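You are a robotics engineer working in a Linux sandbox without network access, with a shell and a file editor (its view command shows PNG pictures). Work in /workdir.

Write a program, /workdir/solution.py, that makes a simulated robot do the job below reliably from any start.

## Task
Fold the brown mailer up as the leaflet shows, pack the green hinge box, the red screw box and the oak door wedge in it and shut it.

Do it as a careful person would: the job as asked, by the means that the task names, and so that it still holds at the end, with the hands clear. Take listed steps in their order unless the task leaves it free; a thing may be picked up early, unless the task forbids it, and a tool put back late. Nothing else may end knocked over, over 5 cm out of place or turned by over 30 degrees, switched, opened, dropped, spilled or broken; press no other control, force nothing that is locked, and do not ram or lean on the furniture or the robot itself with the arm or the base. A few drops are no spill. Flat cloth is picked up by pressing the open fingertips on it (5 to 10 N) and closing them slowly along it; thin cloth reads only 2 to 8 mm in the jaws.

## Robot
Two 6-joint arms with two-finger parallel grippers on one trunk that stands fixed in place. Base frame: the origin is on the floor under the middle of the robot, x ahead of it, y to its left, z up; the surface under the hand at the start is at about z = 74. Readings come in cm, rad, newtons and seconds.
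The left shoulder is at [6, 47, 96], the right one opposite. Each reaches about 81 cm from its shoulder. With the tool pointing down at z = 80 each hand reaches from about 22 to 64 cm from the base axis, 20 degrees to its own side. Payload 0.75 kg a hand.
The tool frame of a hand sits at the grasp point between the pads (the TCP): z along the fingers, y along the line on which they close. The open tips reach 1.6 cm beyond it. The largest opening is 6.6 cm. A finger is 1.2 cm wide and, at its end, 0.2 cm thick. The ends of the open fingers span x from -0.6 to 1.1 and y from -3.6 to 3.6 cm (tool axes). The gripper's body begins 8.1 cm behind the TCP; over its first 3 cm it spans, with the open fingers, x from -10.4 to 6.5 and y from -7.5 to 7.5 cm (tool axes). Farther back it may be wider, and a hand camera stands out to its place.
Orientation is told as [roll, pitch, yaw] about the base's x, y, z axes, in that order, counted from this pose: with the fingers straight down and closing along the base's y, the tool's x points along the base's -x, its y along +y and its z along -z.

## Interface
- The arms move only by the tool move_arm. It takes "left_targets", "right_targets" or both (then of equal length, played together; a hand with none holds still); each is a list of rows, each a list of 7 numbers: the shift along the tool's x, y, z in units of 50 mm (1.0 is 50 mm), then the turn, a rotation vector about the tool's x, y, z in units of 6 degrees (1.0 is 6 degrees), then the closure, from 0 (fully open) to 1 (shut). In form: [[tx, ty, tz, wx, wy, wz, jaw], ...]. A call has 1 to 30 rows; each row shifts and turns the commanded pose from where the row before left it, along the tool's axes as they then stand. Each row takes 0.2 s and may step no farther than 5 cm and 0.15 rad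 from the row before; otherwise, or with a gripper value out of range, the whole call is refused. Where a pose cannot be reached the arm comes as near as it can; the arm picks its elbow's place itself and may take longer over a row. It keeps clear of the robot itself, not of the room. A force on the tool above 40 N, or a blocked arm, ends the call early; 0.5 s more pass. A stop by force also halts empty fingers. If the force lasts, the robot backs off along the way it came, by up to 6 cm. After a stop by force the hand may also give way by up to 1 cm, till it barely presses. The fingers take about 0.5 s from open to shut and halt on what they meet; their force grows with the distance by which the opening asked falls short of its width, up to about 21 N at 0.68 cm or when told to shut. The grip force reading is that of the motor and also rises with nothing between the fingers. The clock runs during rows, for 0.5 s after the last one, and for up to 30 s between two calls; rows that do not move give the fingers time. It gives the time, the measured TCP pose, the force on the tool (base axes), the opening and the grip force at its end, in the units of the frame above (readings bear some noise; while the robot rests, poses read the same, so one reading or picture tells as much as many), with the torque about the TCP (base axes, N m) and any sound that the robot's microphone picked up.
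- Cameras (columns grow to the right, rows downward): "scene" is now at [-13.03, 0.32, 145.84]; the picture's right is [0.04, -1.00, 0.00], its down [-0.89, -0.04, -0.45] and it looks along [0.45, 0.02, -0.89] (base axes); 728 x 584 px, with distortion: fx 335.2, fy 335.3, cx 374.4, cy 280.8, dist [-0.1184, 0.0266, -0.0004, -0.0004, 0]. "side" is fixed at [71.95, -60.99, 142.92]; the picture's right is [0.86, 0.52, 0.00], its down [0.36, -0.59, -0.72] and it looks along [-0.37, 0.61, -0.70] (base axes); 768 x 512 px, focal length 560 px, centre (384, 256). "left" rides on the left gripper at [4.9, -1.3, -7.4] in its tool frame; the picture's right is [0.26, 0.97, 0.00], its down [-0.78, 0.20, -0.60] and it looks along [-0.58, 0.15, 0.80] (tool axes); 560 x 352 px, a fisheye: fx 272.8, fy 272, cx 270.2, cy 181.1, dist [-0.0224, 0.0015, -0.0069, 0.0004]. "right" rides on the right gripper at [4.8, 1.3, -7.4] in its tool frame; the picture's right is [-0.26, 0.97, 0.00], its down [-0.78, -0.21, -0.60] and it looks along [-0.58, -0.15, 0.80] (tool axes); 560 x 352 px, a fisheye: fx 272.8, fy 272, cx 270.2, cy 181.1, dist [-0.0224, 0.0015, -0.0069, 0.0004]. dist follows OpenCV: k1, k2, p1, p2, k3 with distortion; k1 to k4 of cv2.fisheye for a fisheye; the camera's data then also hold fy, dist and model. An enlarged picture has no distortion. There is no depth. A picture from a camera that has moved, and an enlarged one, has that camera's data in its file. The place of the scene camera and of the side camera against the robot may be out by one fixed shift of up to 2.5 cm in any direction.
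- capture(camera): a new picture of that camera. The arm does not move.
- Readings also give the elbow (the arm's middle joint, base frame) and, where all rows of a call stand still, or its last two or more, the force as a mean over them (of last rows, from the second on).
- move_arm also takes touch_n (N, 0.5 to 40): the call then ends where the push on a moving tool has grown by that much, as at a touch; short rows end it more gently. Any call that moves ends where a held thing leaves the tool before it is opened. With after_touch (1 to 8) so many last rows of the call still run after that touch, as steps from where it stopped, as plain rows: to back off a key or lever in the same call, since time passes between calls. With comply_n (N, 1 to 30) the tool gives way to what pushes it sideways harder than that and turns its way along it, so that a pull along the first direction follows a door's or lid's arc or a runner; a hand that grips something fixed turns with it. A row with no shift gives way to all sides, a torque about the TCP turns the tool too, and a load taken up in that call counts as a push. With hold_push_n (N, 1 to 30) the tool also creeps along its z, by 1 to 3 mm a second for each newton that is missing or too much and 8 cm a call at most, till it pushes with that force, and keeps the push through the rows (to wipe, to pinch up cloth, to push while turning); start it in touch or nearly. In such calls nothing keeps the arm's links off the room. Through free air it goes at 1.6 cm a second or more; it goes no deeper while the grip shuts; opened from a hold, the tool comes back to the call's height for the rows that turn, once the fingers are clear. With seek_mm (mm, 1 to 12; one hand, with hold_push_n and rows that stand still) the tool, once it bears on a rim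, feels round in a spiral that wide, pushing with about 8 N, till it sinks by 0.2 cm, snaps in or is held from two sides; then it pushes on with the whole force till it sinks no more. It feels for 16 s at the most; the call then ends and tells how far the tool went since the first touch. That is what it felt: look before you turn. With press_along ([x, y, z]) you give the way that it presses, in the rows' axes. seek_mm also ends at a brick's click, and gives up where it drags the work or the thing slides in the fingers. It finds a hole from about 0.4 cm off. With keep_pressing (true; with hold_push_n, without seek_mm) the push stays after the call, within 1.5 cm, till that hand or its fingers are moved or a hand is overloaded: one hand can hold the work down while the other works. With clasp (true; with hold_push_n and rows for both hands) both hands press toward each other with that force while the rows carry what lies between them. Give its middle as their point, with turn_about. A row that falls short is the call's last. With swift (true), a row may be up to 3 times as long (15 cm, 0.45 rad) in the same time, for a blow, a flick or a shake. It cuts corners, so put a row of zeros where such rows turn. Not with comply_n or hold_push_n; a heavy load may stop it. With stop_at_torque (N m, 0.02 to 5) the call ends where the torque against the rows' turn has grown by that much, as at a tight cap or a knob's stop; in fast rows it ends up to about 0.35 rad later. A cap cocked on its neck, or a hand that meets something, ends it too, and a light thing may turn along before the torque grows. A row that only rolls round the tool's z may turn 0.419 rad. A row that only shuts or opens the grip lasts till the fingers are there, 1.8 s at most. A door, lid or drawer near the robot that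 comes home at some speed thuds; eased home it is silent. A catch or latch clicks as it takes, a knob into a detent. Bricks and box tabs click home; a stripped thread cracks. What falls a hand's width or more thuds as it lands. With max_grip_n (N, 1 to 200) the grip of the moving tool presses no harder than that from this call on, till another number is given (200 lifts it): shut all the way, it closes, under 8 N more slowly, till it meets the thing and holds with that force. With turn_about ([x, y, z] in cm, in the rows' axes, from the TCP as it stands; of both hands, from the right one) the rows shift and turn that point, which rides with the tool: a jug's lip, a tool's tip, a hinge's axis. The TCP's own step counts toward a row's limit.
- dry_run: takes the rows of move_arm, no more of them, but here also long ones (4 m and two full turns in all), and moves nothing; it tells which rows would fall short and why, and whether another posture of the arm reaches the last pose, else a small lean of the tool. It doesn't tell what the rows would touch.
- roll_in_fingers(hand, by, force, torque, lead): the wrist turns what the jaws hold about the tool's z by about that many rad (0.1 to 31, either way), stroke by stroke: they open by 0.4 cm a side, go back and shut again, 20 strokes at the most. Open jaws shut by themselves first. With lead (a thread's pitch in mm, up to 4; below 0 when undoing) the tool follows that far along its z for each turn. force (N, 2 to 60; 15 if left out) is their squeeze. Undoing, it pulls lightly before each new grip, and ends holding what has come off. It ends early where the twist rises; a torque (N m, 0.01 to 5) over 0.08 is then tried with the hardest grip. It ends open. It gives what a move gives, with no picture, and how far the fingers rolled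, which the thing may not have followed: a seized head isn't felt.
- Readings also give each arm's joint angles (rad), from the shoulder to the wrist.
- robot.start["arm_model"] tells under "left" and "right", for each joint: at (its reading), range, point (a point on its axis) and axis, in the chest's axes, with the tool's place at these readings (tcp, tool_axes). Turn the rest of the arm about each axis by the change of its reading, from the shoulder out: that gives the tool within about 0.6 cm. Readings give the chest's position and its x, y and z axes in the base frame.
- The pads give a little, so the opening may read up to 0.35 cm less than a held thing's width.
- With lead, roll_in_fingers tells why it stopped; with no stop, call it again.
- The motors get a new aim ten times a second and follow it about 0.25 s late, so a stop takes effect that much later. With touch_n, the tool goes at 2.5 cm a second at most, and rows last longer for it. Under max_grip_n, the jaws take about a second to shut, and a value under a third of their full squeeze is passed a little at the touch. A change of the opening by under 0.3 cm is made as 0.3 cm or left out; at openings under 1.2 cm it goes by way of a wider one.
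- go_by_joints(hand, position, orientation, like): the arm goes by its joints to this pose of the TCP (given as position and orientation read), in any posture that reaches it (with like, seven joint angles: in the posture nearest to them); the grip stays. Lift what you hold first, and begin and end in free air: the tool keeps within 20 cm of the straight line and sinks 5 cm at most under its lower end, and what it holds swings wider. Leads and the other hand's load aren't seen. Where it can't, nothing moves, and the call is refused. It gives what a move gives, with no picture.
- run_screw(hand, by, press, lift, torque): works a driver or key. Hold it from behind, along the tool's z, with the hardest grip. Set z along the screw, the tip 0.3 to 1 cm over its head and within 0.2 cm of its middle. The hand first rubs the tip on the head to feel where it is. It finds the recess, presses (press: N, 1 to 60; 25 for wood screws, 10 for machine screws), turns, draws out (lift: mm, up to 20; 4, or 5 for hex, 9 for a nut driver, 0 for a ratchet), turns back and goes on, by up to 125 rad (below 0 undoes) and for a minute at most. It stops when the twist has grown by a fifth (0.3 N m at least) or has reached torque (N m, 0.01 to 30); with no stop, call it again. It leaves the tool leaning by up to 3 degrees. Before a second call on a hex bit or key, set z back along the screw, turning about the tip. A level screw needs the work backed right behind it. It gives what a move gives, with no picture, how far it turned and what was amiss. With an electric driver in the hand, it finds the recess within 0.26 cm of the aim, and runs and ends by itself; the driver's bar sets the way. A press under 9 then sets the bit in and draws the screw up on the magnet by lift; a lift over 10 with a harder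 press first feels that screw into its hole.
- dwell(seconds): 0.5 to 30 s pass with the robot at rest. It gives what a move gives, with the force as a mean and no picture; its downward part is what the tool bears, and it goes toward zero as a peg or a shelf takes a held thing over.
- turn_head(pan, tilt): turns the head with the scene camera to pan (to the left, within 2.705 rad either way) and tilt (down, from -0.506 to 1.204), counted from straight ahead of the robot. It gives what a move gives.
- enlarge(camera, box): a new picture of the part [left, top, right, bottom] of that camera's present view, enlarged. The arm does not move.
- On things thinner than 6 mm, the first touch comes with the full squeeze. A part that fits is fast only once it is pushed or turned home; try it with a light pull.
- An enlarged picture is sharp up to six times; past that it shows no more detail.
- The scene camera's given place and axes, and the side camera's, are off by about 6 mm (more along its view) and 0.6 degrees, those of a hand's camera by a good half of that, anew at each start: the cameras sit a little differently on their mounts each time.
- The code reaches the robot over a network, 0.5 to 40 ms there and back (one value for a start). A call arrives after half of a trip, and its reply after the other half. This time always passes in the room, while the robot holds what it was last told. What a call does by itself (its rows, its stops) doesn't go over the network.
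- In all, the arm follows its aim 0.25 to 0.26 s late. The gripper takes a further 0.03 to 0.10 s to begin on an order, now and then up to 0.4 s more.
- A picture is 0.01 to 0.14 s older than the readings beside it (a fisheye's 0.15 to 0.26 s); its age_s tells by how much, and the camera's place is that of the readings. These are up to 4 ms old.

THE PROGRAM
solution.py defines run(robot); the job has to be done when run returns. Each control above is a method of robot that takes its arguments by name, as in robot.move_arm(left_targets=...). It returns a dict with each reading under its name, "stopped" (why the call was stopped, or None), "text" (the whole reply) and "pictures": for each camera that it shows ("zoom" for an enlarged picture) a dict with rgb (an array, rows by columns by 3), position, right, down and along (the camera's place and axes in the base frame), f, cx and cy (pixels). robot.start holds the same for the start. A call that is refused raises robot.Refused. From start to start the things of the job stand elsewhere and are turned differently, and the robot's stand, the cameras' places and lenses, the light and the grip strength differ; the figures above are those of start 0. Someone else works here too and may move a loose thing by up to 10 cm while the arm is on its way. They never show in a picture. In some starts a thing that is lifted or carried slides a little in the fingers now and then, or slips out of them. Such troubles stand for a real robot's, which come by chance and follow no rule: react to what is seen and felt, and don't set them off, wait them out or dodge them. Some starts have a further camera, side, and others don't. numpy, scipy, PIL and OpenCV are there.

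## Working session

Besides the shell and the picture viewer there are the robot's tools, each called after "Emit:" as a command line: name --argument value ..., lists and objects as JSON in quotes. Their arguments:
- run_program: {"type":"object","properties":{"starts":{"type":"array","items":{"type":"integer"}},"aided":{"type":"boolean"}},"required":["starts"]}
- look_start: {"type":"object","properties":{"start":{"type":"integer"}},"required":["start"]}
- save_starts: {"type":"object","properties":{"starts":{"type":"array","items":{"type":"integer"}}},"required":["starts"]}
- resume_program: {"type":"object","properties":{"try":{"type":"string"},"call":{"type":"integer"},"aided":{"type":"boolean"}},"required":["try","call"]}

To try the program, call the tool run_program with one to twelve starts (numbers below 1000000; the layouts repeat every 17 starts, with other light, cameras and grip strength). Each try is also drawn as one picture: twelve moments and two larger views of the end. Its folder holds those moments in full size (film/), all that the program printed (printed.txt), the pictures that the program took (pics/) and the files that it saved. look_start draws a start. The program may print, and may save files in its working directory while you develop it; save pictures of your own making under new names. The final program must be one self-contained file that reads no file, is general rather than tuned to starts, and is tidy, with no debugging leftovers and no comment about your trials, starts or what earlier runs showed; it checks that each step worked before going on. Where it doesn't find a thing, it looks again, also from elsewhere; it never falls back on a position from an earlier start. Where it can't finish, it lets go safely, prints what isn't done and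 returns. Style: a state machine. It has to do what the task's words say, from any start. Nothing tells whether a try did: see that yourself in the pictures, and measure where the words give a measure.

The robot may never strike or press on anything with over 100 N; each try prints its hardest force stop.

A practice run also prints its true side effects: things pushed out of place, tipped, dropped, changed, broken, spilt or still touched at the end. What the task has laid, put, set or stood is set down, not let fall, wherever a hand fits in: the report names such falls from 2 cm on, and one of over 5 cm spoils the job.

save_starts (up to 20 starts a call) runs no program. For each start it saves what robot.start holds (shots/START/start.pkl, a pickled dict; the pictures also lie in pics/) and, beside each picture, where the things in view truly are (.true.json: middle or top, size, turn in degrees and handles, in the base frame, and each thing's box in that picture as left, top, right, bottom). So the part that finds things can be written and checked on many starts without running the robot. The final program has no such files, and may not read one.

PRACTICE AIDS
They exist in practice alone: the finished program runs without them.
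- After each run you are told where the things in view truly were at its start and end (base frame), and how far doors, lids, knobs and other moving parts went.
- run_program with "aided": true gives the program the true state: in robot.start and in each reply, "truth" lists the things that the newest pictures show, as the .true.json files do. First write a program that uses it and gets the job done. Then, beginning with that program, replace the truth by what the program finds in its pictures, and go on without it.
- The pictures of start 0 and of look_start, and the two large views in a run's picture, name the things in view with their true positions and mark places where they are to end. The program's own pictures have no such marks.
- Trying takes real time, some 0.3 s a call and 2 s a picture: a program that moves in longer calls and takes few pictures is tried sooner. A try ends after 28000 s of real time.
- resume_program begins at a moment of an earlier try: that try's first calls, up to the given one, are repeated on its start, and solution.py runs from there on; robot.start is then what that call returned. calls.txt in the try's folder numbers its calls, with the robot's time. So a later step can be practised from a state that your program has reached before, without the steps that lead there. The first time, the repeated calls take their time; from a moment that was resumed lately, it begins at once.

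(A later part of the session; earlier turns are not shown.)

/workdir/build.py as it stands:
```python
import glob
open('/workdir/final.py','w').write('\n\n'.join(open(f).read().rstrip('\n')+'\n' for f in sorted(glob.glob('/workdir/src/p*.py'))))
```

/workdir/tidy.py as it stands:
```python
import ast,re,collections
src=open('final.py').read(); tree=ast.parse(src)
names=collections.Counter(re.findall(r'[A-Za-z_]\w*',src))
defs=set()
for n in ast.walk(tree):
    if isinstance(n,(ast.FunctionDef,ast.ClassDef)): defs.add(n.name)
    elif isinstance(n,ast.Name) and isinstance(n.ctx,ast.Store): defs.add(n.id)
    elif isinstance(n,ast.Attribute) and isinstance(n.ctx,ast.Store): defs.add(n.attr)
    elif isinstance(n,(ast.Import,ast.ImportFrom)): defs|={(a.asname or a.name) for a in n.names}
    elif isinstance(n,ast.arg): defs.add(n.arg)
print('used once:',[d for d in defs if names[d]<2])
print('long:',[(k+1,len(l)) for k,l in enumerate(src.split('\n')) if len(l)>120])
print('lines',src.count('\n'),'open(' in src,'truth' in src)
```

```bash
cd /workdir && cat solution.py | head -60 && ls
```

```text
import sys; sys.path.insert(0,'/workdir')
from devjob import *
def tweak(job):
    job.room.leaflet=Place(job.room.leaflet_x,-12,0)
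    goals={ITEMS[0]:(-7,6),ITEMS[1]:(9,-3),ITEMS[2]:(9,0)}
    Job.free_place=lambda j,item:Place(j.items[item].x+goals[item][0],j.items[item].y+goals[item][1],0)
    Job.next_for_thing=lambda j,step,item:((j.draw_in if not j.tries['draw_in',item] else step),item)
def run(robot): Dev(robot,ck=('083_start33',25),tweak=tweak,until=lambda l,k:l.startswith('fold_wings') or k>36).run()
__pycache__
_e.py
an1.py
an2.py
an3.py
an4.py
an5.py
an6.py
an7.py
an8.py
build.py
cal18.pkl
cal4.pkl
cal6.pkl
calposes.pkl
cam.py
clr.py
crop.py
cv.py
dev.py
dev_solution.py
devjob.py
dry.py
edit.py
ex_ear.py
ex_lid.py
ex_side.py
feas.py
final.py
fit0.py
geo0.py
harness.py
lg.py
mont.py
mv.py
ob.py
odd.py
old
pe.py
pe1.pkl
pe1.py
pe2.py
pics
rp.sh
runs
shots
solution.py
src
srch.py
start0
t1.py
t10.py
t11.py
t12.py
t13.py
t14.py
t15.py
t16.py
t17.py
t18.py
t19.py
t2.py
t20.py
t21.py
t22.py
t23.py
t24.py
t25.py
t26.py
t27.py
t28.py
t29.py
t3.py
t30.py
t31.py
t32.py
t33.py
t34.py
t35.py
t36.py
t37.py
t38.py
t39.py
t4.py
t40.py
t41.py
t42.py
t43.py
t44.py
t5.py
t6.py
t7.py
t8.py
t9.py
tidy.py
v
```

Emit:
resume_program --try "083_start33" --call 465 --aided true

```text
start 33: the program ran to its end; ended at 1056 s after 125 calls; force stops 0; side effects: none; picture: runs/085_start33/film.png
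truly, at the start (base frame, cm): brown mailer middle [25.1, -4.5, 74.1], turned -87.0 degrees; green hinge box middle [40.8, 31.1, 74.9], turned 30.0 degrees; brown mailer inside top [25.5, -4.4, 74.3], turned -87.0 degrees; red screw box middle [24.1, -42.5, 74.9], turned -18.0 degrees; oak door wedge middle [36.5, -33.3, 74.9], turned -63.0 degrees; brown mailer left outer wall middle [24.4, 8.3, 74.1], turned to -0.0 degrees (shut 90.0, open 0.0); brown mailer left back ear middle [33.1, 7.7, 74.1], turned to 0.0 degrees (shut 90.0, open 0.0); brown mailer back wall middle [33.9, -4.0, 74.1], turned to -0.0 degrees (shut 90.0, open 0.0); brown mailer left wall top middle [24.2, 11.7, 74.1], turned to 0.0 degrees (shut 90.0, open 0.0); brown mailer left front ear middle [15.8, 6.8, 74.1], turned to -0.0 degrees (shut 90.0, open 0.0); brown mailer front wall middle [16.4, -5.0, 74.1], turned to -0.0 degrees (shut 90.0, open 0.0); brown mailer left inner wall middle [24.0, 15.2, 74.1], turned to 0.0 degrees (shut 90.0, open 0.0); brown mailer left lid wing middle [42.0, 7.3, 74.1], turned to 0.0 degrees (shut 90.0, open 0.0); brown mailer lid middle [42.6, -3.5, 74.1], turned to -0.0 degrees (shut 90.0, open 0.0); brown mailer right lid wing middle [43.2, -14.3, 74.1], turned to 0.0 degrees (shut 90.0, open 0.0); brown mailer right back ear middle [34.4, -15.7, 74.1], turned to 0.0 degrees (shut 90.0, open 0.0)
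truly, at the end (base frame, cm): brown mailer middle [39.2, 0.4, 74.1], turned -89.0 degrees; green hinge box middle [39.6, 5.2, 75.2], turned 1.0 degrees; brown mailer inside top [39.6, 0.4, 74.3], turned -89.0 degrees; red screw box middle [39.3, -0.4, 75.2], turned -179.0 degrees; oak door wedge middle [39.4, -5.0, 75.2], turned -178.0 degrees; brown mailer left lid wing middle [46.8, 11.3, 85.6], turned to 1.9 degrees (shut 90.0, open 0.0); brown mailer right lid wing middle [47.2, -10.2, 85.6], turned to 0.1 degrees (shut 90.0, open 0.0); brown mailer right wall top middle [39.3, -8.8, 80.5], turned to 88.3 degrees (shut 90.0, open 0.0); brown mailer left wall top middle [39.1, 9.7, 80.5], turned to 84.9 degrees (shut 90.0, open 0.0); brown mailer right outer wall middle [39.3, -9.2, 77.3], turned to 89.6 degrees (shut 90.0, open 0.0); brown mailer left outer wall middle [39.0, 10.0, 77.3], turned to 89.6 degrees (shut 90.0, open 0.0); brown mailer right front ear middle [36.1, -8.9, 77.2], turned to 89.5 degrees (shut 90.0, open 0.0); brown mailer left front ear middle [35.9, 9.6, 77.2], turned to 89.5 degrees (shut 90.0, open 0.0); brown mailer right inner wall middle [39.3, -8.5, 77.4], turned to 91.1 degrees (shut 90.0, open 0.0); brown mailer left inner wall middle [39.1, 9.3, 77.4], turned to 94.4 degrees (shut 90.0, open 0.0); brown mailer right back ear middle [42.5, -8.8, 77.2], turned to 89.5 degrees (shut 90.0, open 0.0)
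truly, parts that move: brown mailer left outer wall turns from 90 (shut) to 0 (open) degrees: -0 at the start, -0.1 to 90.4 on the way, 89.6 at the end; brown mailer left back ear turns from 90 (shut) to 0 (open) degrees: 0 at the start, -31.7 to 152.3 on the way, 89.5 at the end; brown mailer back wall turns from 90 (shut) to 0 (open) degrees: -0 at the start, -0 to 149.4 on the way, 89.3 at the end; brown mailer left wall top turns from 90 (shut) to 0 (open) degrees: 0 at the start, -0.2 to 85.8 on the way, 84.9 at the end; brown mailer left front ear turns from 90 (shut) to 0 (open) degrees: -0 at the start, -32.7 to 147.4 on the way, 89.5 at the end; brown mailer front wall turns from 90 (shut) to 0 (open) degrees: -0 at the start, -0 to 148.1 on the way, 89.3 at the end; brown mailer left inner wall turns from 90 (shut) to 0 (open) degrees: 0 at the start, 0 to 113.3 on the way, 94.4 at the end; brown mailer left lid wing turns from 90 (shut) to 0 (open) degrees: 0 at the start, -14.4 to 31.5 on the way, 1.9 at the end
[25] @465 draw_in green hinge box t863: B=90 lid=-23 F=89 lO=89 lI=83 rO=90 rI=76 lFE=90 lBE=90 lW=1 rFE=90 rBE=90 rW=-1 TK=-0 lT=85 rT=88 |[39.6, 0.2, 0] -90 t0
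  item green hinge box [ 0.05 -0.14 -0.68]
[26] @480 pack green hinge box t905: B=90 lid=-23 F=89 lO=90 lI=90 rO=90 rI=90 lFE=90 lBE=90 lW=1 rFE=90 rBE=90 rW=-2 TK=-0 lT=85 rT=88 |[39.6, 0.3, 0] -90 t0
[27] @506 draw_in oak door wedge t936: B=90 lid=-23 F=89 lO=90 lI=90 rO=90 rI=90 lFE=90 lBE=90 lW=1 rFE=90 rBE=90 rW=-2 TK=-0 lT=85 rT=88 |[39.6, 0.3, 0] -90 t0
  item oak door wedge [-0.18 -0.16 -0.68]
[28] @521 pack oak door wedge t981: B=91 lid=-23 F=89 lO=90 lI=90 rO=90 rI=90 lFE=90 lBE=90 lW=1 rFE=90 rBE=90 rW=-1 TK=-0 lT=85 rT=88 |[39.6, 0.3, 0] -90 t0
[29] @548 draw_in red screw box t1013: B=90 lid=-23 F=89 lO=90 lI=90 rO=90 rI=90 lFE=90 lBE=90 lW=1 rFE=90 rBE=90 rW=-1 TK=-0 lT=85 rT=88 |[39.6, 0.3, 0] -90 t0
  item red screw box [-0.08 -0.12  1.32]
[30] @564 pack red screw box t1056: B=90 lid=-23 F=89 lO=90 lI=90 rO=90 rI=90 lFE=90 lBE=90 lW=1 rFE=90 rBE=90 rW=-1 TK=-0 lT=85 rT=88 |[39.6, 0.3, 0] -90 t0
```

View /workdir/runs/085_start33/film.png

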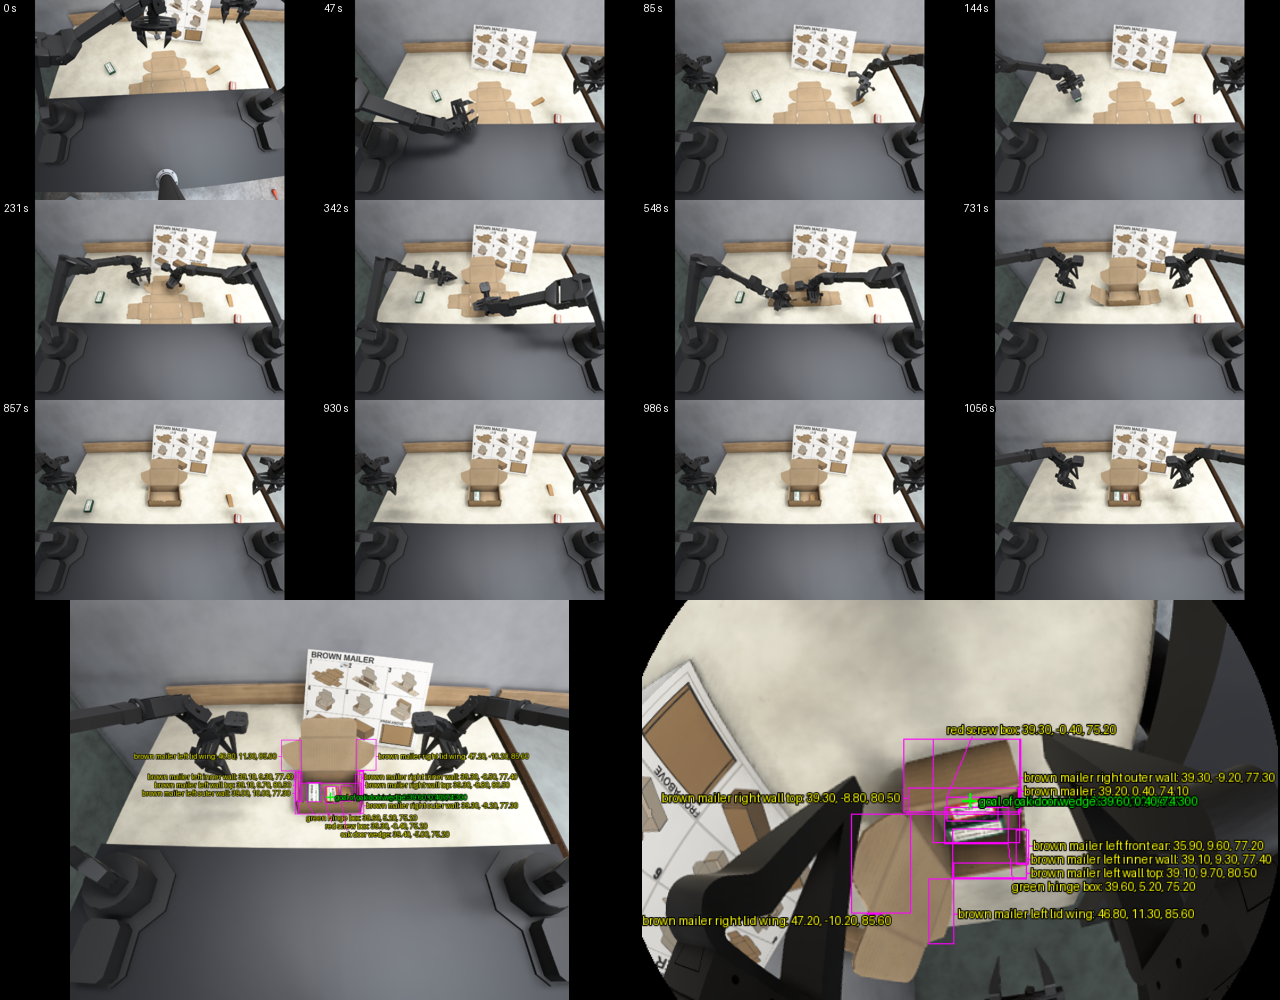

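```bash
cd /workdir && cat runs/085_start33/printed.txt | cut -c1-220 | tail -60; cat src/p9_job.py
```

```text
[25] @465 draw_in green hinge box t863: B=90 lid=-23 F=89 lO=89 lI=83 rO=90 rI=76 lFE=90 lBE=90 lW=1 rFE=90 rBE=90 rW=-1 TK=-0 lT=85 rT=88 |[39.6, 0.2, 0] -90 t0
  item green hinge box [ 0.05 -0.14 -0.68]
[26] @480 pack green hinge box t905: B=90 lid=-23 F=89 lO=90 lI=90 rO=90 rI=90 lFE=90 lBE=90 lW=1 rFE=90 rBE=90 rW=-2 TK=-0 lT=85 rT=88 |[39.6, 0.3, 0] -90 t0
[27] @506 draw_in oak door wedge t936: B=90 lid=-23 F=89 lO=90 lI=90 rO=90 rI=90 lFE=90 lBE=90 lW=1 rFE=90 rBE=90 rW=-2 TK=-0 lT=85 rT=88 |[39.6, 0.3, 0] -90 t0
  item oak door wedge [-0.18 -0.16 -0.68]
[28] @521 pack oak door wedge t981: B=91 lid=-23 F=89 lO=90 lI=90 rO=90 rI=90 lFE=90 lBE=90 lW=1 rFE=90 rBE=90 rW=-1 TK=-0 lT=85 rT=88 |[39.6, 0.3, 0] -90 t0
[29] @548 draw_in red screw box t1013: B=90 lid=-23 F=89 lO=90 lI=90 rO=90 rI=90 lFE=90 lBE=90 lW=1 rFE=90 rBE=90 rW=-1 TK=-0 lT=85 rT=88 |[39.6, 0.3, 0] -90 t0
  item red screw box [-0.08 -0.12  1.32]
[30] @564 pack red screw box t1056: B=90 lid=-23 F=89 lO=90 lI=90 rO=90 rI=90 lFE=90 lBE=90 lW=1 rFE=90 rBE=90 rW=-1 TK=-0 lT=85 rT=88 |[39.6, 0.3, 0] -90 t0
# --------------------------------------------------------------------------
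# The job
# --------------------------------------------------------------------------

BLANK_MIDDLE = vec(0, 4.8, 0)   # the blank turns within 25 cm of this point
WORK_WIDTH = 36                 # the hands need the table this far to either side
BACK_WALL_PLACE = Place(39.2, 0.5, SQUARE + 2)
SIDES_PLACE = Place(38.6, 0, SQUARE + 1)
LOWER, UPPER = vec(1, 0, -1), vec(-1, 0, 1)
ENDS = {"front": -1, "back": 1}
TABS = 4
MOST_TRIES = 8
LOOKOUTS = (Spot(vec(25, 0, 20), aim(-90, 100), FULL_GAP), Spot(vec(24, 6, 18), aim(160, 80), FULL_GAP),
            Spot(vec(30, -2, 20), aim(45, 90), FULL_GAP))
SIDES_ROLLED = {f"{hand} {panel}": 90 for hand in HANDS
                for panel in ("front ear", "back ear", "outer wall", "wall top", "inner wall")}


def middle_of(blank, turn=0):
    """A frame at the middle of the flat blank, turned from square by an angle."""
    return Place(*(blank.origin + blank.axes @ BLANK_MIDDLE)[:2], SQUARE + turn)


def strip_point(wall, roll, along, under=0.15):
    """A point on a side's inner wall, its outer wall being raised and itself rolled by the given angles."""
    ridge = vec(FLOOR_X, 0, CARD / 2) + (RIDGE_X - FLOOR_X) * slope(wall) + (INNER_X - RIDGE_X) * slope(wall + roll / 2)
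    return ridge + along * slope(wall + roll) - under * slope(wall + roll + 90)


def astride(pitch, lean=0):
    """Tool axes with the jaws closing across a side wall."""
    return aim(180, pitch, 90) @ about_y(lean)


SIDE_PINCH = Spot(vec(9.24, 0, 2.6), astride(85, -20), 0.43)


def rocked(spot, angle):
    """A spot astride a side wall, with the jaws leaning further inward."""
    return spot._replace(axes=about_y(-angle) @ spot.axes)


def first_step(fold):
    """The state that is the first to bend a fold."""
    if "outer" in fold or "inner" in fold:
        return "curl_side", fold.split()[0]
    return ("lift_front_wall" if "front" in fold else "crease_tuck_flap" if "tuck" in fold else "lift_wing",)


def hand_at(place):
    return LEFT if place.y > 0 else RIGHT


def lid_folds(lid, wing=0, tuck=0):
    return {"back wall": 90, "lid": lid - 90, "left lid wing": wing, "right lid wing": wing, "tuck flap": tuck}


class Job(Bench):
    """The state machine: next_state chooses from what was last seen, and each state does one step."""

    def __init__(self, robot):
        super().__init__(robot)
        self.first_place = self.front_wall_place = None
        self.items, self.packed, self.unpressed = {}, [], []
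        self.floor_before = {}
        self.tries = Counter()

    def next_state(self):
        if self.mailer is None:
            return self.survey,
        if self.sight.arm_errors is None:
            return self.calibrate,
        return self.next_at_walls() or self.next_at_sides() or self.next_to_pack() or self.next_at_lid()

    def next_at_walls(self):
        """Steps while both sides lie flat."""
        mailer, folds = self.mailer, self.mailer.folds
        if not all(map(mailer.side_flat, HANDS)):
            return None
        for item, place in self.items.items():
            if abs(place.y) < WORK_WIDTH:
                return self.next_for_thing(self.set_aside, item)
        if folds["back wall"] < 22:
            if not mailer.near(self.first_place, 2.5, 6) or mailer.x < self.first_place.x - 1.3:
                middle = middle_of(mailer)
                return (self.fetch_blank if np.hypot((middle.x - 38) / 9.5, middle.y / 13) > 1 else self.place_blank),
            return (self.lift_wing if folds["left lid wing"] < 10 else self.raise_lid),
        if folds["back wall"] < 78 and folds["front wall"] < 12:
            place, leeway, step = BACK_WALL_PLACE, (1.2, 4), self.fold_back_wall
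        elif folds["front wall"] < 66 and not self.tries["fold_ear", RIGHT, "front"]:
            place, leeway = self.front_wall_place, (2.2, 6)
            step = self.lift_front_wall if folds["front wall"] < 12 else self.fold_front_wall
        else:
            place, leeway, step = SIDES_PLACE, (1.3, 4.5), None
        return (self.slide_blank, place) if not mailer.near(place, *leeway) else step and (step,)

    def next_at_sides(self):
        mailer, folds = self.mailer, self.mailer.folds
        if len(self.packed) == len(ITEMS):
            return None
        for hand, end in itertools.product(HANDS[::-1], ENDS):
            if folds[f"{hand} {end} ear"] < 70 and folds[f"{hand} outer wall"] < 24:
                return self.fold_ear, hand, end
        rolls = self.tries["roll_sides",]
        if not all(map(mailer.rolled, HANDS)):
            lowest = min(folds["front wall"], folds["back wall"])
            if self.tries["square_walls",] <= rolls * (lowest < 87) + (lowest < 83):
                return self.square_walls,
            for hand in HANDS:
                if folds[f"{hand} outer wall"] < 24:
                    return (self.curl_side if mailer.side_flat(hand) else self.raise_side), hand
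            return self.roll_sides,
        if self.unpressed:
            return self.press_ridge, self.unpressed[0]
        if self.body.clicks < TABS and rolls < 4 or not mailer.near(SIDES_PLACE, 3, 8):
            return self.roll_sides,
        return None

    def hidden_folds(self):
        """The folds that need no looking at: not made yet, or hidden or held by other panels."""
        unmade = [name for name in FOLDS if not self.tries[first_step(name)]]
        if self.packed:
            return unmade + [name for name in FOLDS if "lid" not in name and name not in ("back wall", "tuck flap")]
        raised = [hand for hand in HANDS if self.mailer.folds[f"{hand} outer wall"] > 24]
        return unmade + [f"{hand} {end} ear" for hand in raised for end in ENDS]

    def next_to_pack(self):
        return next((self.next_for_thing(self.pack, item) for item in ITEMS if item not in self.packed), None)

    def next_for_thing(self, step, item):
        """A step that picks a thing up, unless the thing had better be slid elsewhere first."""
        stuck = self.tries[step.__name__, item] > 2 + 2 * self.tries["draw_in", item]
        awkward = item in self.items and (stuck or not self.grasp_ways(item, self.items[item]))
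        return (self.draw_in if awkward else step), item

    def next_at_lid(self):
        folds, lid = self.mailer.folds, self.mailer.lid_angle()
        if min(folds[f"{hand} lid wing"] for hand in HANDS) < 75 or lid < 112:
            return self.fold_wings,
        if folds["tuck flap"] < 30:
            return self.crease_tuck_flap,
        if folds["tuck flap"] < 75:
            return self.tuck_in,
        return (self.press_lid,) if lid < 175 else None

    # Getting ready

    def survey(self):
        """Find the blank, the leaflet, the table's edge and the things to pack."""
        self.stand_aside()
        tries = self.tries["survey",] - 1
        self.body.call("turn_head", pan=0.2 * (0, 1, -1)[tries % 3], tilt=0.95)
        blank = self.sight.search(Mailer(0, 0, 0))
        view = TopView(self.sight.whole, blank)
        self.room.mailer, self.room.leaflet = blank, view.leaflet_foot()
        self.first_place = Place(np.clip(self.room.leaflet.x - 30.5, 31.5, 34.5), 0, SQUARE)
        self.front_wall_place = Place(max(39.5, view.near_edge() + 16), 0.5, SQUARE + 2)

    def calibrate(self):
        """Show the blank to both hands' cameras from many postures."""
        middle = middle_of(self.mailer)
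        frame, shots = Place(np.clip(middle.x - 5, 34, 42), np.clip(middle.y, -6, 6), SQUARE), []
        self.room.floor = TABLE_Z + 2.5
        for hand in HANDS:
            for tip, angles in CALIBRATION_VIEWS:
                try:
                    self.travel({hand: Spot(vec(*tip), aim(*angles), FULL_GAP)}, frame)
                except Trouble:
                    continue
                self.body.dwell(0.5)
                shots.append(self.sight.shot(hand))
            self.stand_aside()
        self.room.floor = TABLE_Z + 1.0
        before, self.room.mailer = self.mailer, self.sight.search(self.mailer)
        if not self.mailer.near(before, 0.3, 1):
            raise Trouble("the blank has been moved")
        self.room.mailer = self.sight.calibrate(shots, self.mailer)
        self.find_items()

    def fetch_blank(self):
        """Slide the blank in with one hand from where both cannot get at it."""
        start, goal = middle_of(self.mailer), middle_of(self.first_place)
        spot = Spot(vec(0, np.clip(goal.x - start.x, -6, 6), CARD), aim(180, 78), 4)
        self.stand_aside()
        self.drag(spot, start, goal, [LEFT if start.y > 0 else RIGHT])

    def place_blank(self):
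        """Turn and slide the flat blank till its lid points away from the robot."""
        turn = np.clip(wrap(SQUARE - self.mailer.yaw), -64, 64)
        start, goal = middle_of(self.mailer, -turn / 2), middle_of(self.first_place, turn / 2)
        self.drag(Spot(vec(9.4, 0, CARD), aim(180, 78)), start, goal)

    def slide_blank(self, place):
        self.drag(Spot(vec(11.5, -2.2, CARD), aim(180, 80)), self.mailer, place)

    # Back and front walls

    def lift_wing(self):
        """Bend one wing of the lid up a little, to get a finger under it."""
        self.lift_edge(LEFT, Spot(vec(3, 18.3, CARD), aim(150, 65), 4), 4,
                       vec(WING_X, 18.5, 0), OUTWARD, WING_END - WING_X, astride(76), 55)
        self.let_go(RIGHT, 0, 0, 5)
        self.expect({"left lid wing": 20})

    def raise_lid(self):
        """Take the lid by that wing and swing it up with the back wall, so that a finger fits behind them.

        The wing is bent flat again, out of the way of the side that will rise next to it.
        """
        def at(angle, wing, azimuth=20, force=0):
            tip, turn = on_panel("right lid wing", {"back wall": angle, "right lid wing": wing}, 10.9, 15.9)
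            return Spot(tip, turn @ aim(180 + azimuth, 0, -90), push=about_x(angle) @ UP * force)

        under = Spot(vec(10.7, 15.9, 0.75), aim(180, 40, -90), 5, OUTWARD)
        holder = Spot(vec(-1, max(-3.3, DECK_X + 11.2 - self.mailer.x), CARD), aim(90, 66), 4)
        self.hold(RIGHT, holder, 12, 5, under.moved(6, 0, 2.5))
        self.move({LEFT: [under.moved(4.3, 0, 0), under.moved(2.3, 0, -0.15), under]}, 0.8)
        self.move({LEFT: [under.moved(0, 0, 0.75).opened(0)]}, 0.15)
        self.pinch(LEFT)
        rows = ramp([(5, 38, 1, 1), (70, 16, 13, 2.4), (110, -16, 20, 3.2)], 5)
        self.move({LEFT: [at(*row) for row in rows]}, 1.2, 0.12)
        self.body.dwell(7)
        self.move({LEFT: [at(*row) for row in ramp([(58, -2), (105, -10)], 5)[::-1]]}, 1.5, 0.14)
        self.body.grip(LEFT, 5)
        self.move({LEFT: [at(58, -2).opened(5).backed(7)]}, 2.0)
        self.let_go(RIGHT, 0, 0, 5)
        self.expect({"back wall": 50, "left lid wing": 0})

    def pinch(self, *hands):
        self.move({hand: [self.spot(hand).opened(0)] * 3 for hand in hands})
        if not all(0.08 < self.arms[hand].width < 0.7 for hand in hands):
            raise Trouble("the jaws hold no card")

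    def fold_back_wall(self):
        """Push the back wall far over from behind, so that it springs back to upright."""
        def at(angle, radius, azimuth, pitch, force=0):
            tip = about_x(angle) @ vec(6, radius, -0.45) + vec(0, FLOOR_Y, CARD / 2)
            return Spot(tip, aim(180 + azimuth, pitch), push=about_x(angle) @ UP * force)

        rows = ramp([(25, 11, 5, 8, 0), (45, 11, 6, 8, 0), (65, 9, 14, 13, 1.5), (90, 6.2, 22, 22, 4),
                     (110, 5.4, 22, 30, 5), (125, 5.4, 22, 33, 7), (150, 5.4, 22, 38, 11)], 5,
                    max(30, self.mailer.folds["back wall"] - 12))
        self.hold(RIGHT, Spot(vec(-1, -4.3, CARD), aim(102, 48), 4), 12, 4.5, at(*rows[0]).moved(11, 0, 0))
        self.move({LEFT: [at(*rows[0])]}, 2.0)
        self.move({LEFT: [at(*row) for row in rows]}, 1.0, 0.12)
        for force in (13, 16, 19):
            self.move({LEFT: [at(158, *rows[-1, 1:4], force)] * 5})
            _, y, z = self.spot(LEFT, measured=True).tip
            if np.degrees(np.arctan2(z - CARD / 2, y - FLOOR_Y)) > 142:
                break
        self.body.dwell(9)
        behind = at(62, 6, 22, 25)
        self.move({LEFT: [at(*row[:4]) for row in rows[::-1] if row[0] > 95] + [behind, behind.moved(11, 0, 1)]}, 1.5)
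        self.let_go(RIGHT, 0, 0, 4.5)
        self.expect({"back wall": 84, "lid": -22, "left back ear": -14, "right back ear": -16})

    def lift_front_wall(self):
        self.lift_edge(LEFT, EDGE_HOLD, 1.9,
                       vec(-4, -FLOOR_Y, 0), FRONT, 6.4, aim(90, 78, -90), 67)
        self.let_go(RIGHT, 2, 0, 1.5)
        self.expect({"front wall": 30})

    def fold_front_wall(self):
        """Push the front wall far over with the outer finger."""
        def at(angle, out, height, gap, force):
            return Spot(vec(-2, -FLOOR_Y - out, height), about_y(18) @ aim(90, 78, -90), gap, FRONT,
                        about_x(-angle) @ UP * force)

        rows = ramp([(5, 7.2, 1, WIDE, 0), (25, 5.3, 1, WIDE, 0), (45, 3.8, 2.7, WIDE, 2), (73, 1.25, 4.2, WIDE, 3.5),
                     (90, 0.1, 4.7, 3, 4), (110, -1.5, 4.5, 2.5, 5), (125, -2.6, 4, 2.5, 7),
                     (146, -3.9, 2.85, 2.5, 9.5)], 5, np.clip(self.mailer.folds["front wall"] - 28, 5, 45))
        first = at(*rows[0, :4], 0)
        self.hold(RIGHT, EDGE_HOLD, 16, 1.9, first.moved(0, 0, 4.5))
        self.move({LEFT: [first] + [at(*row) for row in rows],
                   RIGHT: [self.spot(RIGHT).pushing(0, -1, -16)]}, 0.8)
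        self.body.dwell(8)
        self.move({LEFT: [at(*row[:3], 3.5, 0) for row in rows[::-1] if row[0] > 72] + [at(70, 2.2, 9, 3.5, 0)]}, 1.5)
        self.let_go(RIGHT, 2, 0, 1.5)
        self.expect({"front wall": 88, "left front ear": -18, "right front ear": -18})

    # Ears and sides

    def fold_ear(self, hand, end):
< truncated lines 293-415 >
... till the tabs of its inner wall sit in their slots."""
        top = Spot(vec(8.85, -2.2, 6.65), aim(180, 88), 2)
        self.approach({hand: top.moved(0, 0, 2.5)})
        for force in (8, 18):
            self.move({hand: [top, top.pushing(0, 0, -force)]}, 0.7)
        self.move({hand: [top, top.moved(0, 0, 2.5)]})
        self.unpressed.remove(hand)

    # Packing

    def open_table(self, view):
        """The part of a view that shows neither the leaflet nor the box."""
        behind, aside = view.x - self.room.leaflet.x, np.abs(view.y - self.room.leaflet.y)
        return (behind < 15 * (aside > 26)) & ~(view.mailer & self.mailer.rolled(LEFT))

    def on_table(self, camera):
        """The things that a camera shows outside the box, with their places."""
        view = TopView(camera, self.mailer)
        found = {item: view.find(item, self.open_table(view)) for item in ITEMS if item not in self.packed}
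        return {item: place for item, place in found.items() if place}

    def find_items(self):
        self.stand_aside()
        self.items = self.on_table(self.sight.scene())

    def locate(self, item):
        """Where a thing lies; if the head camera did not show it, the hands look from elsewhere."""
        for hand, spot in itertools.product(HANDS, LOOKOUTS):
            if item in self.items:
                break
            self.travel({hand: spot}, SIDES_PLACE)
            self.body.dwell(0.5)
            self.items = self.on_table(self.sight.hand(hand)) | self.items
        if item not in self.items:
            raise Trouble(f"the {item.name} is not to be seen")
        return self.items[item]

    def grasp_ways(self, item, place):
        """The way points that take a thing lying at a place by its long sides, the best one last."""
        gap, options = min(FULL_GAP, item.size[1] + 2.4), []
        for lean, turn in itertools.product((0, 8, -8, 15, -15), (0, 180)):
            tip = vec(0.13 * cos(turn), 0, max(0.45, 0.15 + gap / 2 * sin(abs(lean))))
            way = place.way(Spot(tip, about_x(lean) @ aim(turn, 106), gap))
            ease = self.room.ease(hand_at(place), way)
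            low_enough = tip[2] + item.size[1] / 2 * sin(abs(lean)) < np.mean(item.size[2:]) - 0.2
            if ease is not None and low_enough:
                options.append((ease - 0.1 * abs(lean), way))
        return [way for _, way in sorted(options, key=lambda option: option[0])]

    def grasp_way(self, item, place):
        ways = self.grasp_ways(item, place)
        if not ways:
            raise Trouble(f"the jaws cannot get at the {item.name}")
        return ways[-1]

    def free_place(self, item):
        """The nearest place for a thing that is beside the work, within easy reach and clear of the others."""
        def trouble_at(spot):
            distances = {other: np.linalg.norm(spot.origin - place.origin) for other, place in self.items.items()}
            return distances.pop(item) + 10 * sum(max(0, 11 - distance) for distance in distances.values())

        xs, side = range(int(self.front_wall_place.x) - 8, 50, 2), -SIGN[hand_at(self.items[item])]
        return min((Place(x, side * y, 0) for y in (42, 47, 52) for x in xs), key=trouble_at)

    def draw_in(self, item):
        """Slide a thing that the jaws cannot get at toward a free place, under the fingertips."""
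        self.find_items()
        place = self.locate(item)
        hand, away = hand_at(place), place.origin - self.free_place(item).origin
        start = Place(place.x, place.y, np.degrees(np.arctan2(-away[0], away[1])))
        goal = Place(*(place.origin - min(9, np.linalg.norm(away)) * start.axes[:, 1])[:2], start.yaw)
        for pitch, roll in itertools.product((66, 80, 54), (0, 180)):
            spot = Spot(UP * np.mean(item.size[2:]), aim(90, pitch, roll), 1.4)
            if all(self.room.ease(hand, frame.way(spot, hand)) is not None for frame in (start, goal)):
                self.travel({hand: spot.moved(0, 0, 4)}, start)
                self.slide(spot, start, goal, [hand])
                return self.find_items()
        raise Trouble(f"the {item.name} is out of reach")

    def pick(self, item):
        """Take a thing off the table; gives the hand and the way point at which it was taken."""
        place = self.locate(item)
        hand = hand_at(place)
        for _ in range(3):
            way = self.grasp_way(item, place)
            self.room.travel({hand: way._replace(p=way.p + 6 * UP, gap=FULL_GAP)})
            self.body.dwell(0.5)
            view = TopView(self.sight.hand(hand), self.mailer)
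            near = np.hypot(view.x - place.x, view.y - place.y) < 17
            before, place = place, view.find(item, near & self.open_table(view))
            if place is None:
                raise Trouble(f"the {item.name} is not under the hand")
            self.items[item] = place
            if np.linalg.norm(place.origin - before.origin) < 1.5 and abs(wrap(place.yaw - before.yaw, 180)) < 15:
                break
        way = self.grasp_way(item, place)
        self.room.travel({hand: way._replace(p=way.p + 3.5 * UP)})
        self.body.move({hand: [way]}, 1.2)
        if self.arms[hand].pose()[0][2] > way.p[2] + 1.1:
            raise Trouble(f"a finger has landed on the {item.name}")
        self.body.grip(hand, 0)
        if not LEAST_WIDTH < self.arms[hand].width < item.size[1] + 0.5:
            raise Trouble(f"the jaws missed the {item.name}")
        return hand, way._replace(gap=0)

    def set_down(self, hand, way, above):
        """Lower what a hand holds from above a way point till it rests on something, and let go."""
        arm, up = self.arms[hand], unit(above)
        for height in (2.4, 1.5, 0.7, 0.1):
            goal = way._replace(p=way.p + height * up)
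            self.body.move({hand: [goal]}, 1.2)
            if arm.width < LEAST_WIDTH:
                raise Trouble("the thing has slipped out")
            if (arm.pose()[0] - goal.p) @ up > 0.55:
                break
        gap = min(FULL_GAP, arm.width + 0.8)
        self.body.grip(hand, gap)
        self.body.move({hand: [way._replace(p=way.p + above, gap=gap)]}, 1.5)

    def carry(self, item, deliver):
        """Pick a thing up and deliver it; where that fails, it is put back."""
        hand, start = self.pick(item)
        try:
            self.body.move({hand: [start._replace(p=start.p + 3 * UP)]})
            deliver(hand)
        except Trouble:
            if self.arms[hand].width > LEAST_WIDTH and self.arms[hand].gap == 0:
                self.room.travel({hand: start._replace(p=start.p + 3 * UP)})
                self.set_down(hand, start, 5 * UP)
            raise

    def set_aside(self, item):
        """Put a thing that lies where the hands have to work further out."""
        def deliver(hand):
            end = self.grasp_way(item, self.free_place(item))._replace(gap=0)
            self.room.travel({hand: end._replace(p=end.p + 3 * UP)})
            self.set_down(hand, end, 5 * UP)

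        self.find_items()
        self.carry(item, deliver)
        self.find_items()

    def pack(self, item):
        """Lay a thing on the floor of the box, and see that it shows there."""
        def is_in():
            self.find_items()
            floor = box_floor(self.sight.whole, self.mailer)
            change = np.abs(floor - self.floor_before.setdefault(item, floor)).max(1)
            return np.mean(change > 0.12) > 0.05

        def deliver(hand):
            x = item.slot * SIGN[hand]
            tilt = -12 * np.sign(x) * (abs(x) > 2)
            height = CARD + 0.45 + self.arms[hand].width / 2 * sin(abs(tilt))
            down = Spot(vec(x, 0.4, height), about_y(tilt) @ aim(-90, 106))
            above = down.moved(*about_y(tilt) @ UP * 9)
            way = self.mailer.way(self.spot(hand).at_height(above.tip[2]), hand)
            self.body.move({hand: [way]})
            self.approach({hand: above})
            way = self.mailer.way(down, hand)
            self.set_down(hand, way, self.mailer.way(above, hand).p - way.p)

        self.expect(SIDES_ROLLED)
        if not is_in() or item in self.items:
            self.carry(item, deliver)
            if not is_in():
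                raise Trouble(f"the {item.name} does not show in the box")
        self.packed.append(item)

    # The lid

    def fold_wings(self):
        """Fold both wings square and carry the lid down by them till they are inside the box."""
        def at(lid, wing, gap=0, out=0):
            tip, turn = on_panel("right lid wing", lid_folds(lid, wing), WING_X + 2.8, LID_Y + 7.2, out)
            return Spot(tip, about_x(max(0, 86 - lid)) @ turn @ aim(258, 0, 90), gap)

        lid = self.mailer.lid_angle()
        wings = {hand: self.mailer.folds[f"{hand} lid wing"] for hand in HANDS}
        self.approach({hand: at(lid, wings[hand], 4).backed(5) for hand in HANDS})
        upright = max(lid, 86)
        self.move({hand: [at(lid, wings[hand], 4), at(upright, wings[hand], 1.5)] for hand in HANDS}, 1.0)
        self.pinch(*HANDS)
        self.move({hand: [at(upright, wing) for wing in np.linspace(wings[hand], 92, 8)]
                   + [at(angle, 92) for angle in np.linspace(upright, 122, 6)] for hand in HANDS}, 1.0, 0.08)
        self.room.mailer = self.mailer.moved_to(Place(36.5, -1, SQUARE))
        self.move(both([at(angle, 91) for angle in (122, 130, 138, 143, 148)]), 1.0, 0.08)
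        self.body.dwell(5)
        self.move(both([at(137, 89)]))
        self.move(both([at(137, 89, 2.2)] * 3))
        self.move(both([at(137, 89, 2.2).backed(4.5), at(135, 80, 2.2, 4).backed(7)]), 1.5)
        self.expect(lid_folds(128, 87))

    def hold_ridge(self, ready):
        """Hold the box by the top of its right side, the left hand standing ready."""
        top = Spot(vec(8.85, 2.4, 6.7), aim(180, 70), 3.5)
        self.approach({RIGHT: top.moved(2.7, 0, 1.3), LEFT: ready})
        self.move({RIGHT: [top.moved(0, 0, 0.9), top, top.pushing(-0.6, 0, -5), top.pushing(-1.7, 0, -14)]}, 0.7)
        if self.spot(RIGHT, measured=True).tip[2] < 6:
            raise Trouble("the hand slid off the side of the box")
        self.glance()

    def leave_ridge(self):
        spot = self.spot(RIGHT)
        self.move({RIGHT: [spot.moved(0.3, 0, 0), spot.moved(1.2, 0, 1.3), spot.moved(7, 0, 3.3)]})

    def crease_tuck_flap(self):
        """Pinch the tuck flap from the side and turn it past square."""
        def at(tuck, gap=0):
            tip, turn = on_panel("tuck flap", lid_folds(lid, tuck=tuck), 6.4, TUCK_Y + 3.1)
            return Spot(tip, turn @ aim(180, 0, -90), gap)

        lid, tuck = self.mailer.lid_angle(), self.mailer.folds["tuck flap"]
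        self.hold_ridge(at(tuck, 6).backed(6))
        self.move({LEFT: [at(tuck, 6)]}, 2.0)
        self.pinch(LEFT)
        self.move({LEFT: [at(angle) for angle in np.linspace(tuck, 102, 11)]})
        self.body.dwell(5)
        self.move({LEFT: [at(angle) for angle in (90, 75, 60, 48)]}, 1.5, 0.14)
        self.body.grip(LEFT, 2.5)
        self.move({LEFT: [at(48, 2.5).backed(9)]}, 2.0)
        self.leave_ridge()
        self.expect({"tuck flap": 47})

    def tuck_in(self):
        """Bend the tuck flap under with the lower finger and bring the lid down with the upper one."""
        def at(lid, tuck, pitch, play, force=0, downward=0, under=0.15):
            tip, flap = on_panel("tuck flap", lid_folds(lid, tuck=tuck), 1, TUCK_Y + 3.3, under)
            top, turn = on_panel("lid", lid_folds(lid), 1, TUCK_Y, 0.15)
            axes = aim(90, pitch, -90)
            gap = abs((top - tip) @ turn[:, 2] / (axes[:, 1] @ turn[:, 2]))
            return Spot(tip, axes, min(WIDE, gap + play), -UP, force * flap[:, 2] + downward * turn[:, 2])

        lid, tuck = self.mailer.lid_angle(), self.mailer.folds["tuck flap"]
        self.hold_ridge(at(lid, tuck, 52, 2, under=2.2))
        self.move({LEFT: [at(lid, tuck, 54, 2, under=0.5)]})
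        rows = [(lid + 2, tuck + 5, 56, 2, 1), (max(lid + 2, 134), 62, 57, 1.8, 2), (max(lid, 136), 74, 56, 1.5, 2.5),
                (138, 85, 55, 1.2, 3), (140, 98, 55, 0.6, 3.5), (141, 106, 55, 0.1, 4), (141, 114, 54, -0.1, 4, 1),
                (146, 114, 50, -0.1, 4, 2), (151, 114, 46, -0.1, 4, 2), (155, 113, 43, -0.1, 4, 2),
                (159, 112, 40, -0.1, 4, 2)]
        self.move({LEFT: [at(*row) for row in rows]}, 0.6)
        self.body.dwell(1)
        self.move({LEFT: [at(159, 112, 40, 0).backed(distance) for distance in (0, 6)]})
        self.leave_ridge()
        self.expect({"lid": 66, "tuck flap": 104})

    def press_lid(self):
        def at(lid, force=0, under=0.15):
            tip, _ = on_panel("lid", lid_folds(lid), 1, LID_Y + 9.3, under)
            return Spot(tip, aim(90, 65, -90), push=-force * UP)

        lid = min(self.mailer.lid_angle(), 170)
        self.hold_ridge(at(lid, under=2.5))
        self.move({LEFT: [at(*row) for row in ramp([(lid, 0), (174, 4), (183, 7)], 5)]}, 0.6)
        self.leave_ridge()
        self.body.dwell(6)
        self.move({LEFT: [at(180), at(180, under=4)]}, 0.7)
        self.expect(lid_folds(180, 89, 88))

    # Running

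    def back_off(self):
        """Let go and draw both hands back the way they point."""
        for hand, arm in self.arms.items():
            p, R = arm.pose()
            gap = min(FULL_GAP, arm.width + 2) if arm.width > arm.gap + 0.08 else arm.gap
            try:
                self.body.move({hand: [Way(p, R, gap, NO_PUSH)] * 3})
                self.body.move({hand: [Way(p - 6 * R[:, 2] + UP, R, gap, NO_PUSH)]})
            except Trouble as trouble:
                print(f"While backing off: {trouble}")

    def attempt(self, action, *arguments):
        """Do a step and tell whether it went through; if not, the hands let go."""
        try:
            action(*arguments)
            return True
        except (Trouble, ValueError, cv2.error) as trouble:
            print(f"{action.__name__}: {trouble}")
            self.back_off()
            return False

    def step(self, *state):
        """Do a state's step and look at what came of it; tells whether the mailer was seen."""
        self.attempt(*state)
        return self.sight.arm_errors is None or any(map(self.attempt, (self.inspect, self.search) * 2))

    def left_to_do(self):
        folded = self.mailer is not None and all(map(self.mailer.rolled, HANDS))
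        return (["folding the mailer up"] * (not folded)
                + [f"packing the {item.name}" for item in ITEMS if item not in self.packed] + ["shutting the lid"])

    def run(self):
        while state := self.next_state():
            name = state[0].__name__, *state[1:]
            self.tries[name] += 1
            if self.tries[name] > MOST_TRIES or not self.step(*state):
                print(f"Gave up at {name[0]}. Not done: {', '.join(self.left_to_do())}.")
                break
        self.attempt(self.stand_aside)


def run(robot):
    Job(robot).run()
```

```bash
cd /workdir && export OMP_NUM_THREADS=1 && python3 build.py && python3 tidy.py; timeout 500 python3 dry.py 8 | tail -15; cp final.py solution.py; wc -l solution.py
```

```text
used once: []
long: []
lines 2084 False False
square_walls 42s cpu1.7 q4min 0.36 l.rail/right arm=0.4 l.finger/right arm=0.5 
curl_side left 24s cpu1.0 q4min 0.53  
raise_side left 29s cpu1.0 q4min 0.66  
curl_side right 23s cpu1.0 q4min 0.59  
raise_side right 29s cpu1.0 q4min 0.72  
roll_sides 37s cpu1.4 q4min 0.42  
press_ridge left 8s cpu0.4 q4min 0.97  
press_ridge right 8s cpu0.4 q4min 0.97  
pack green hinge box 35s cpu2.5 q4min 0.78  
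pack oak door wedge 36s cpu2.5 q4min 0.71  
pack red screw box 37s cpu2.4 q4min 0.84  
fold_wings 29s cpu1.1 q4min 0.83  
crease_tuck_flap 31s cpu1.0 q4min 0.73  
tuck_in 20s cpu0.8 q4min 0.73  
press_lid 23s cpu0.7 q4min 0.73  
2084 solution.py
```

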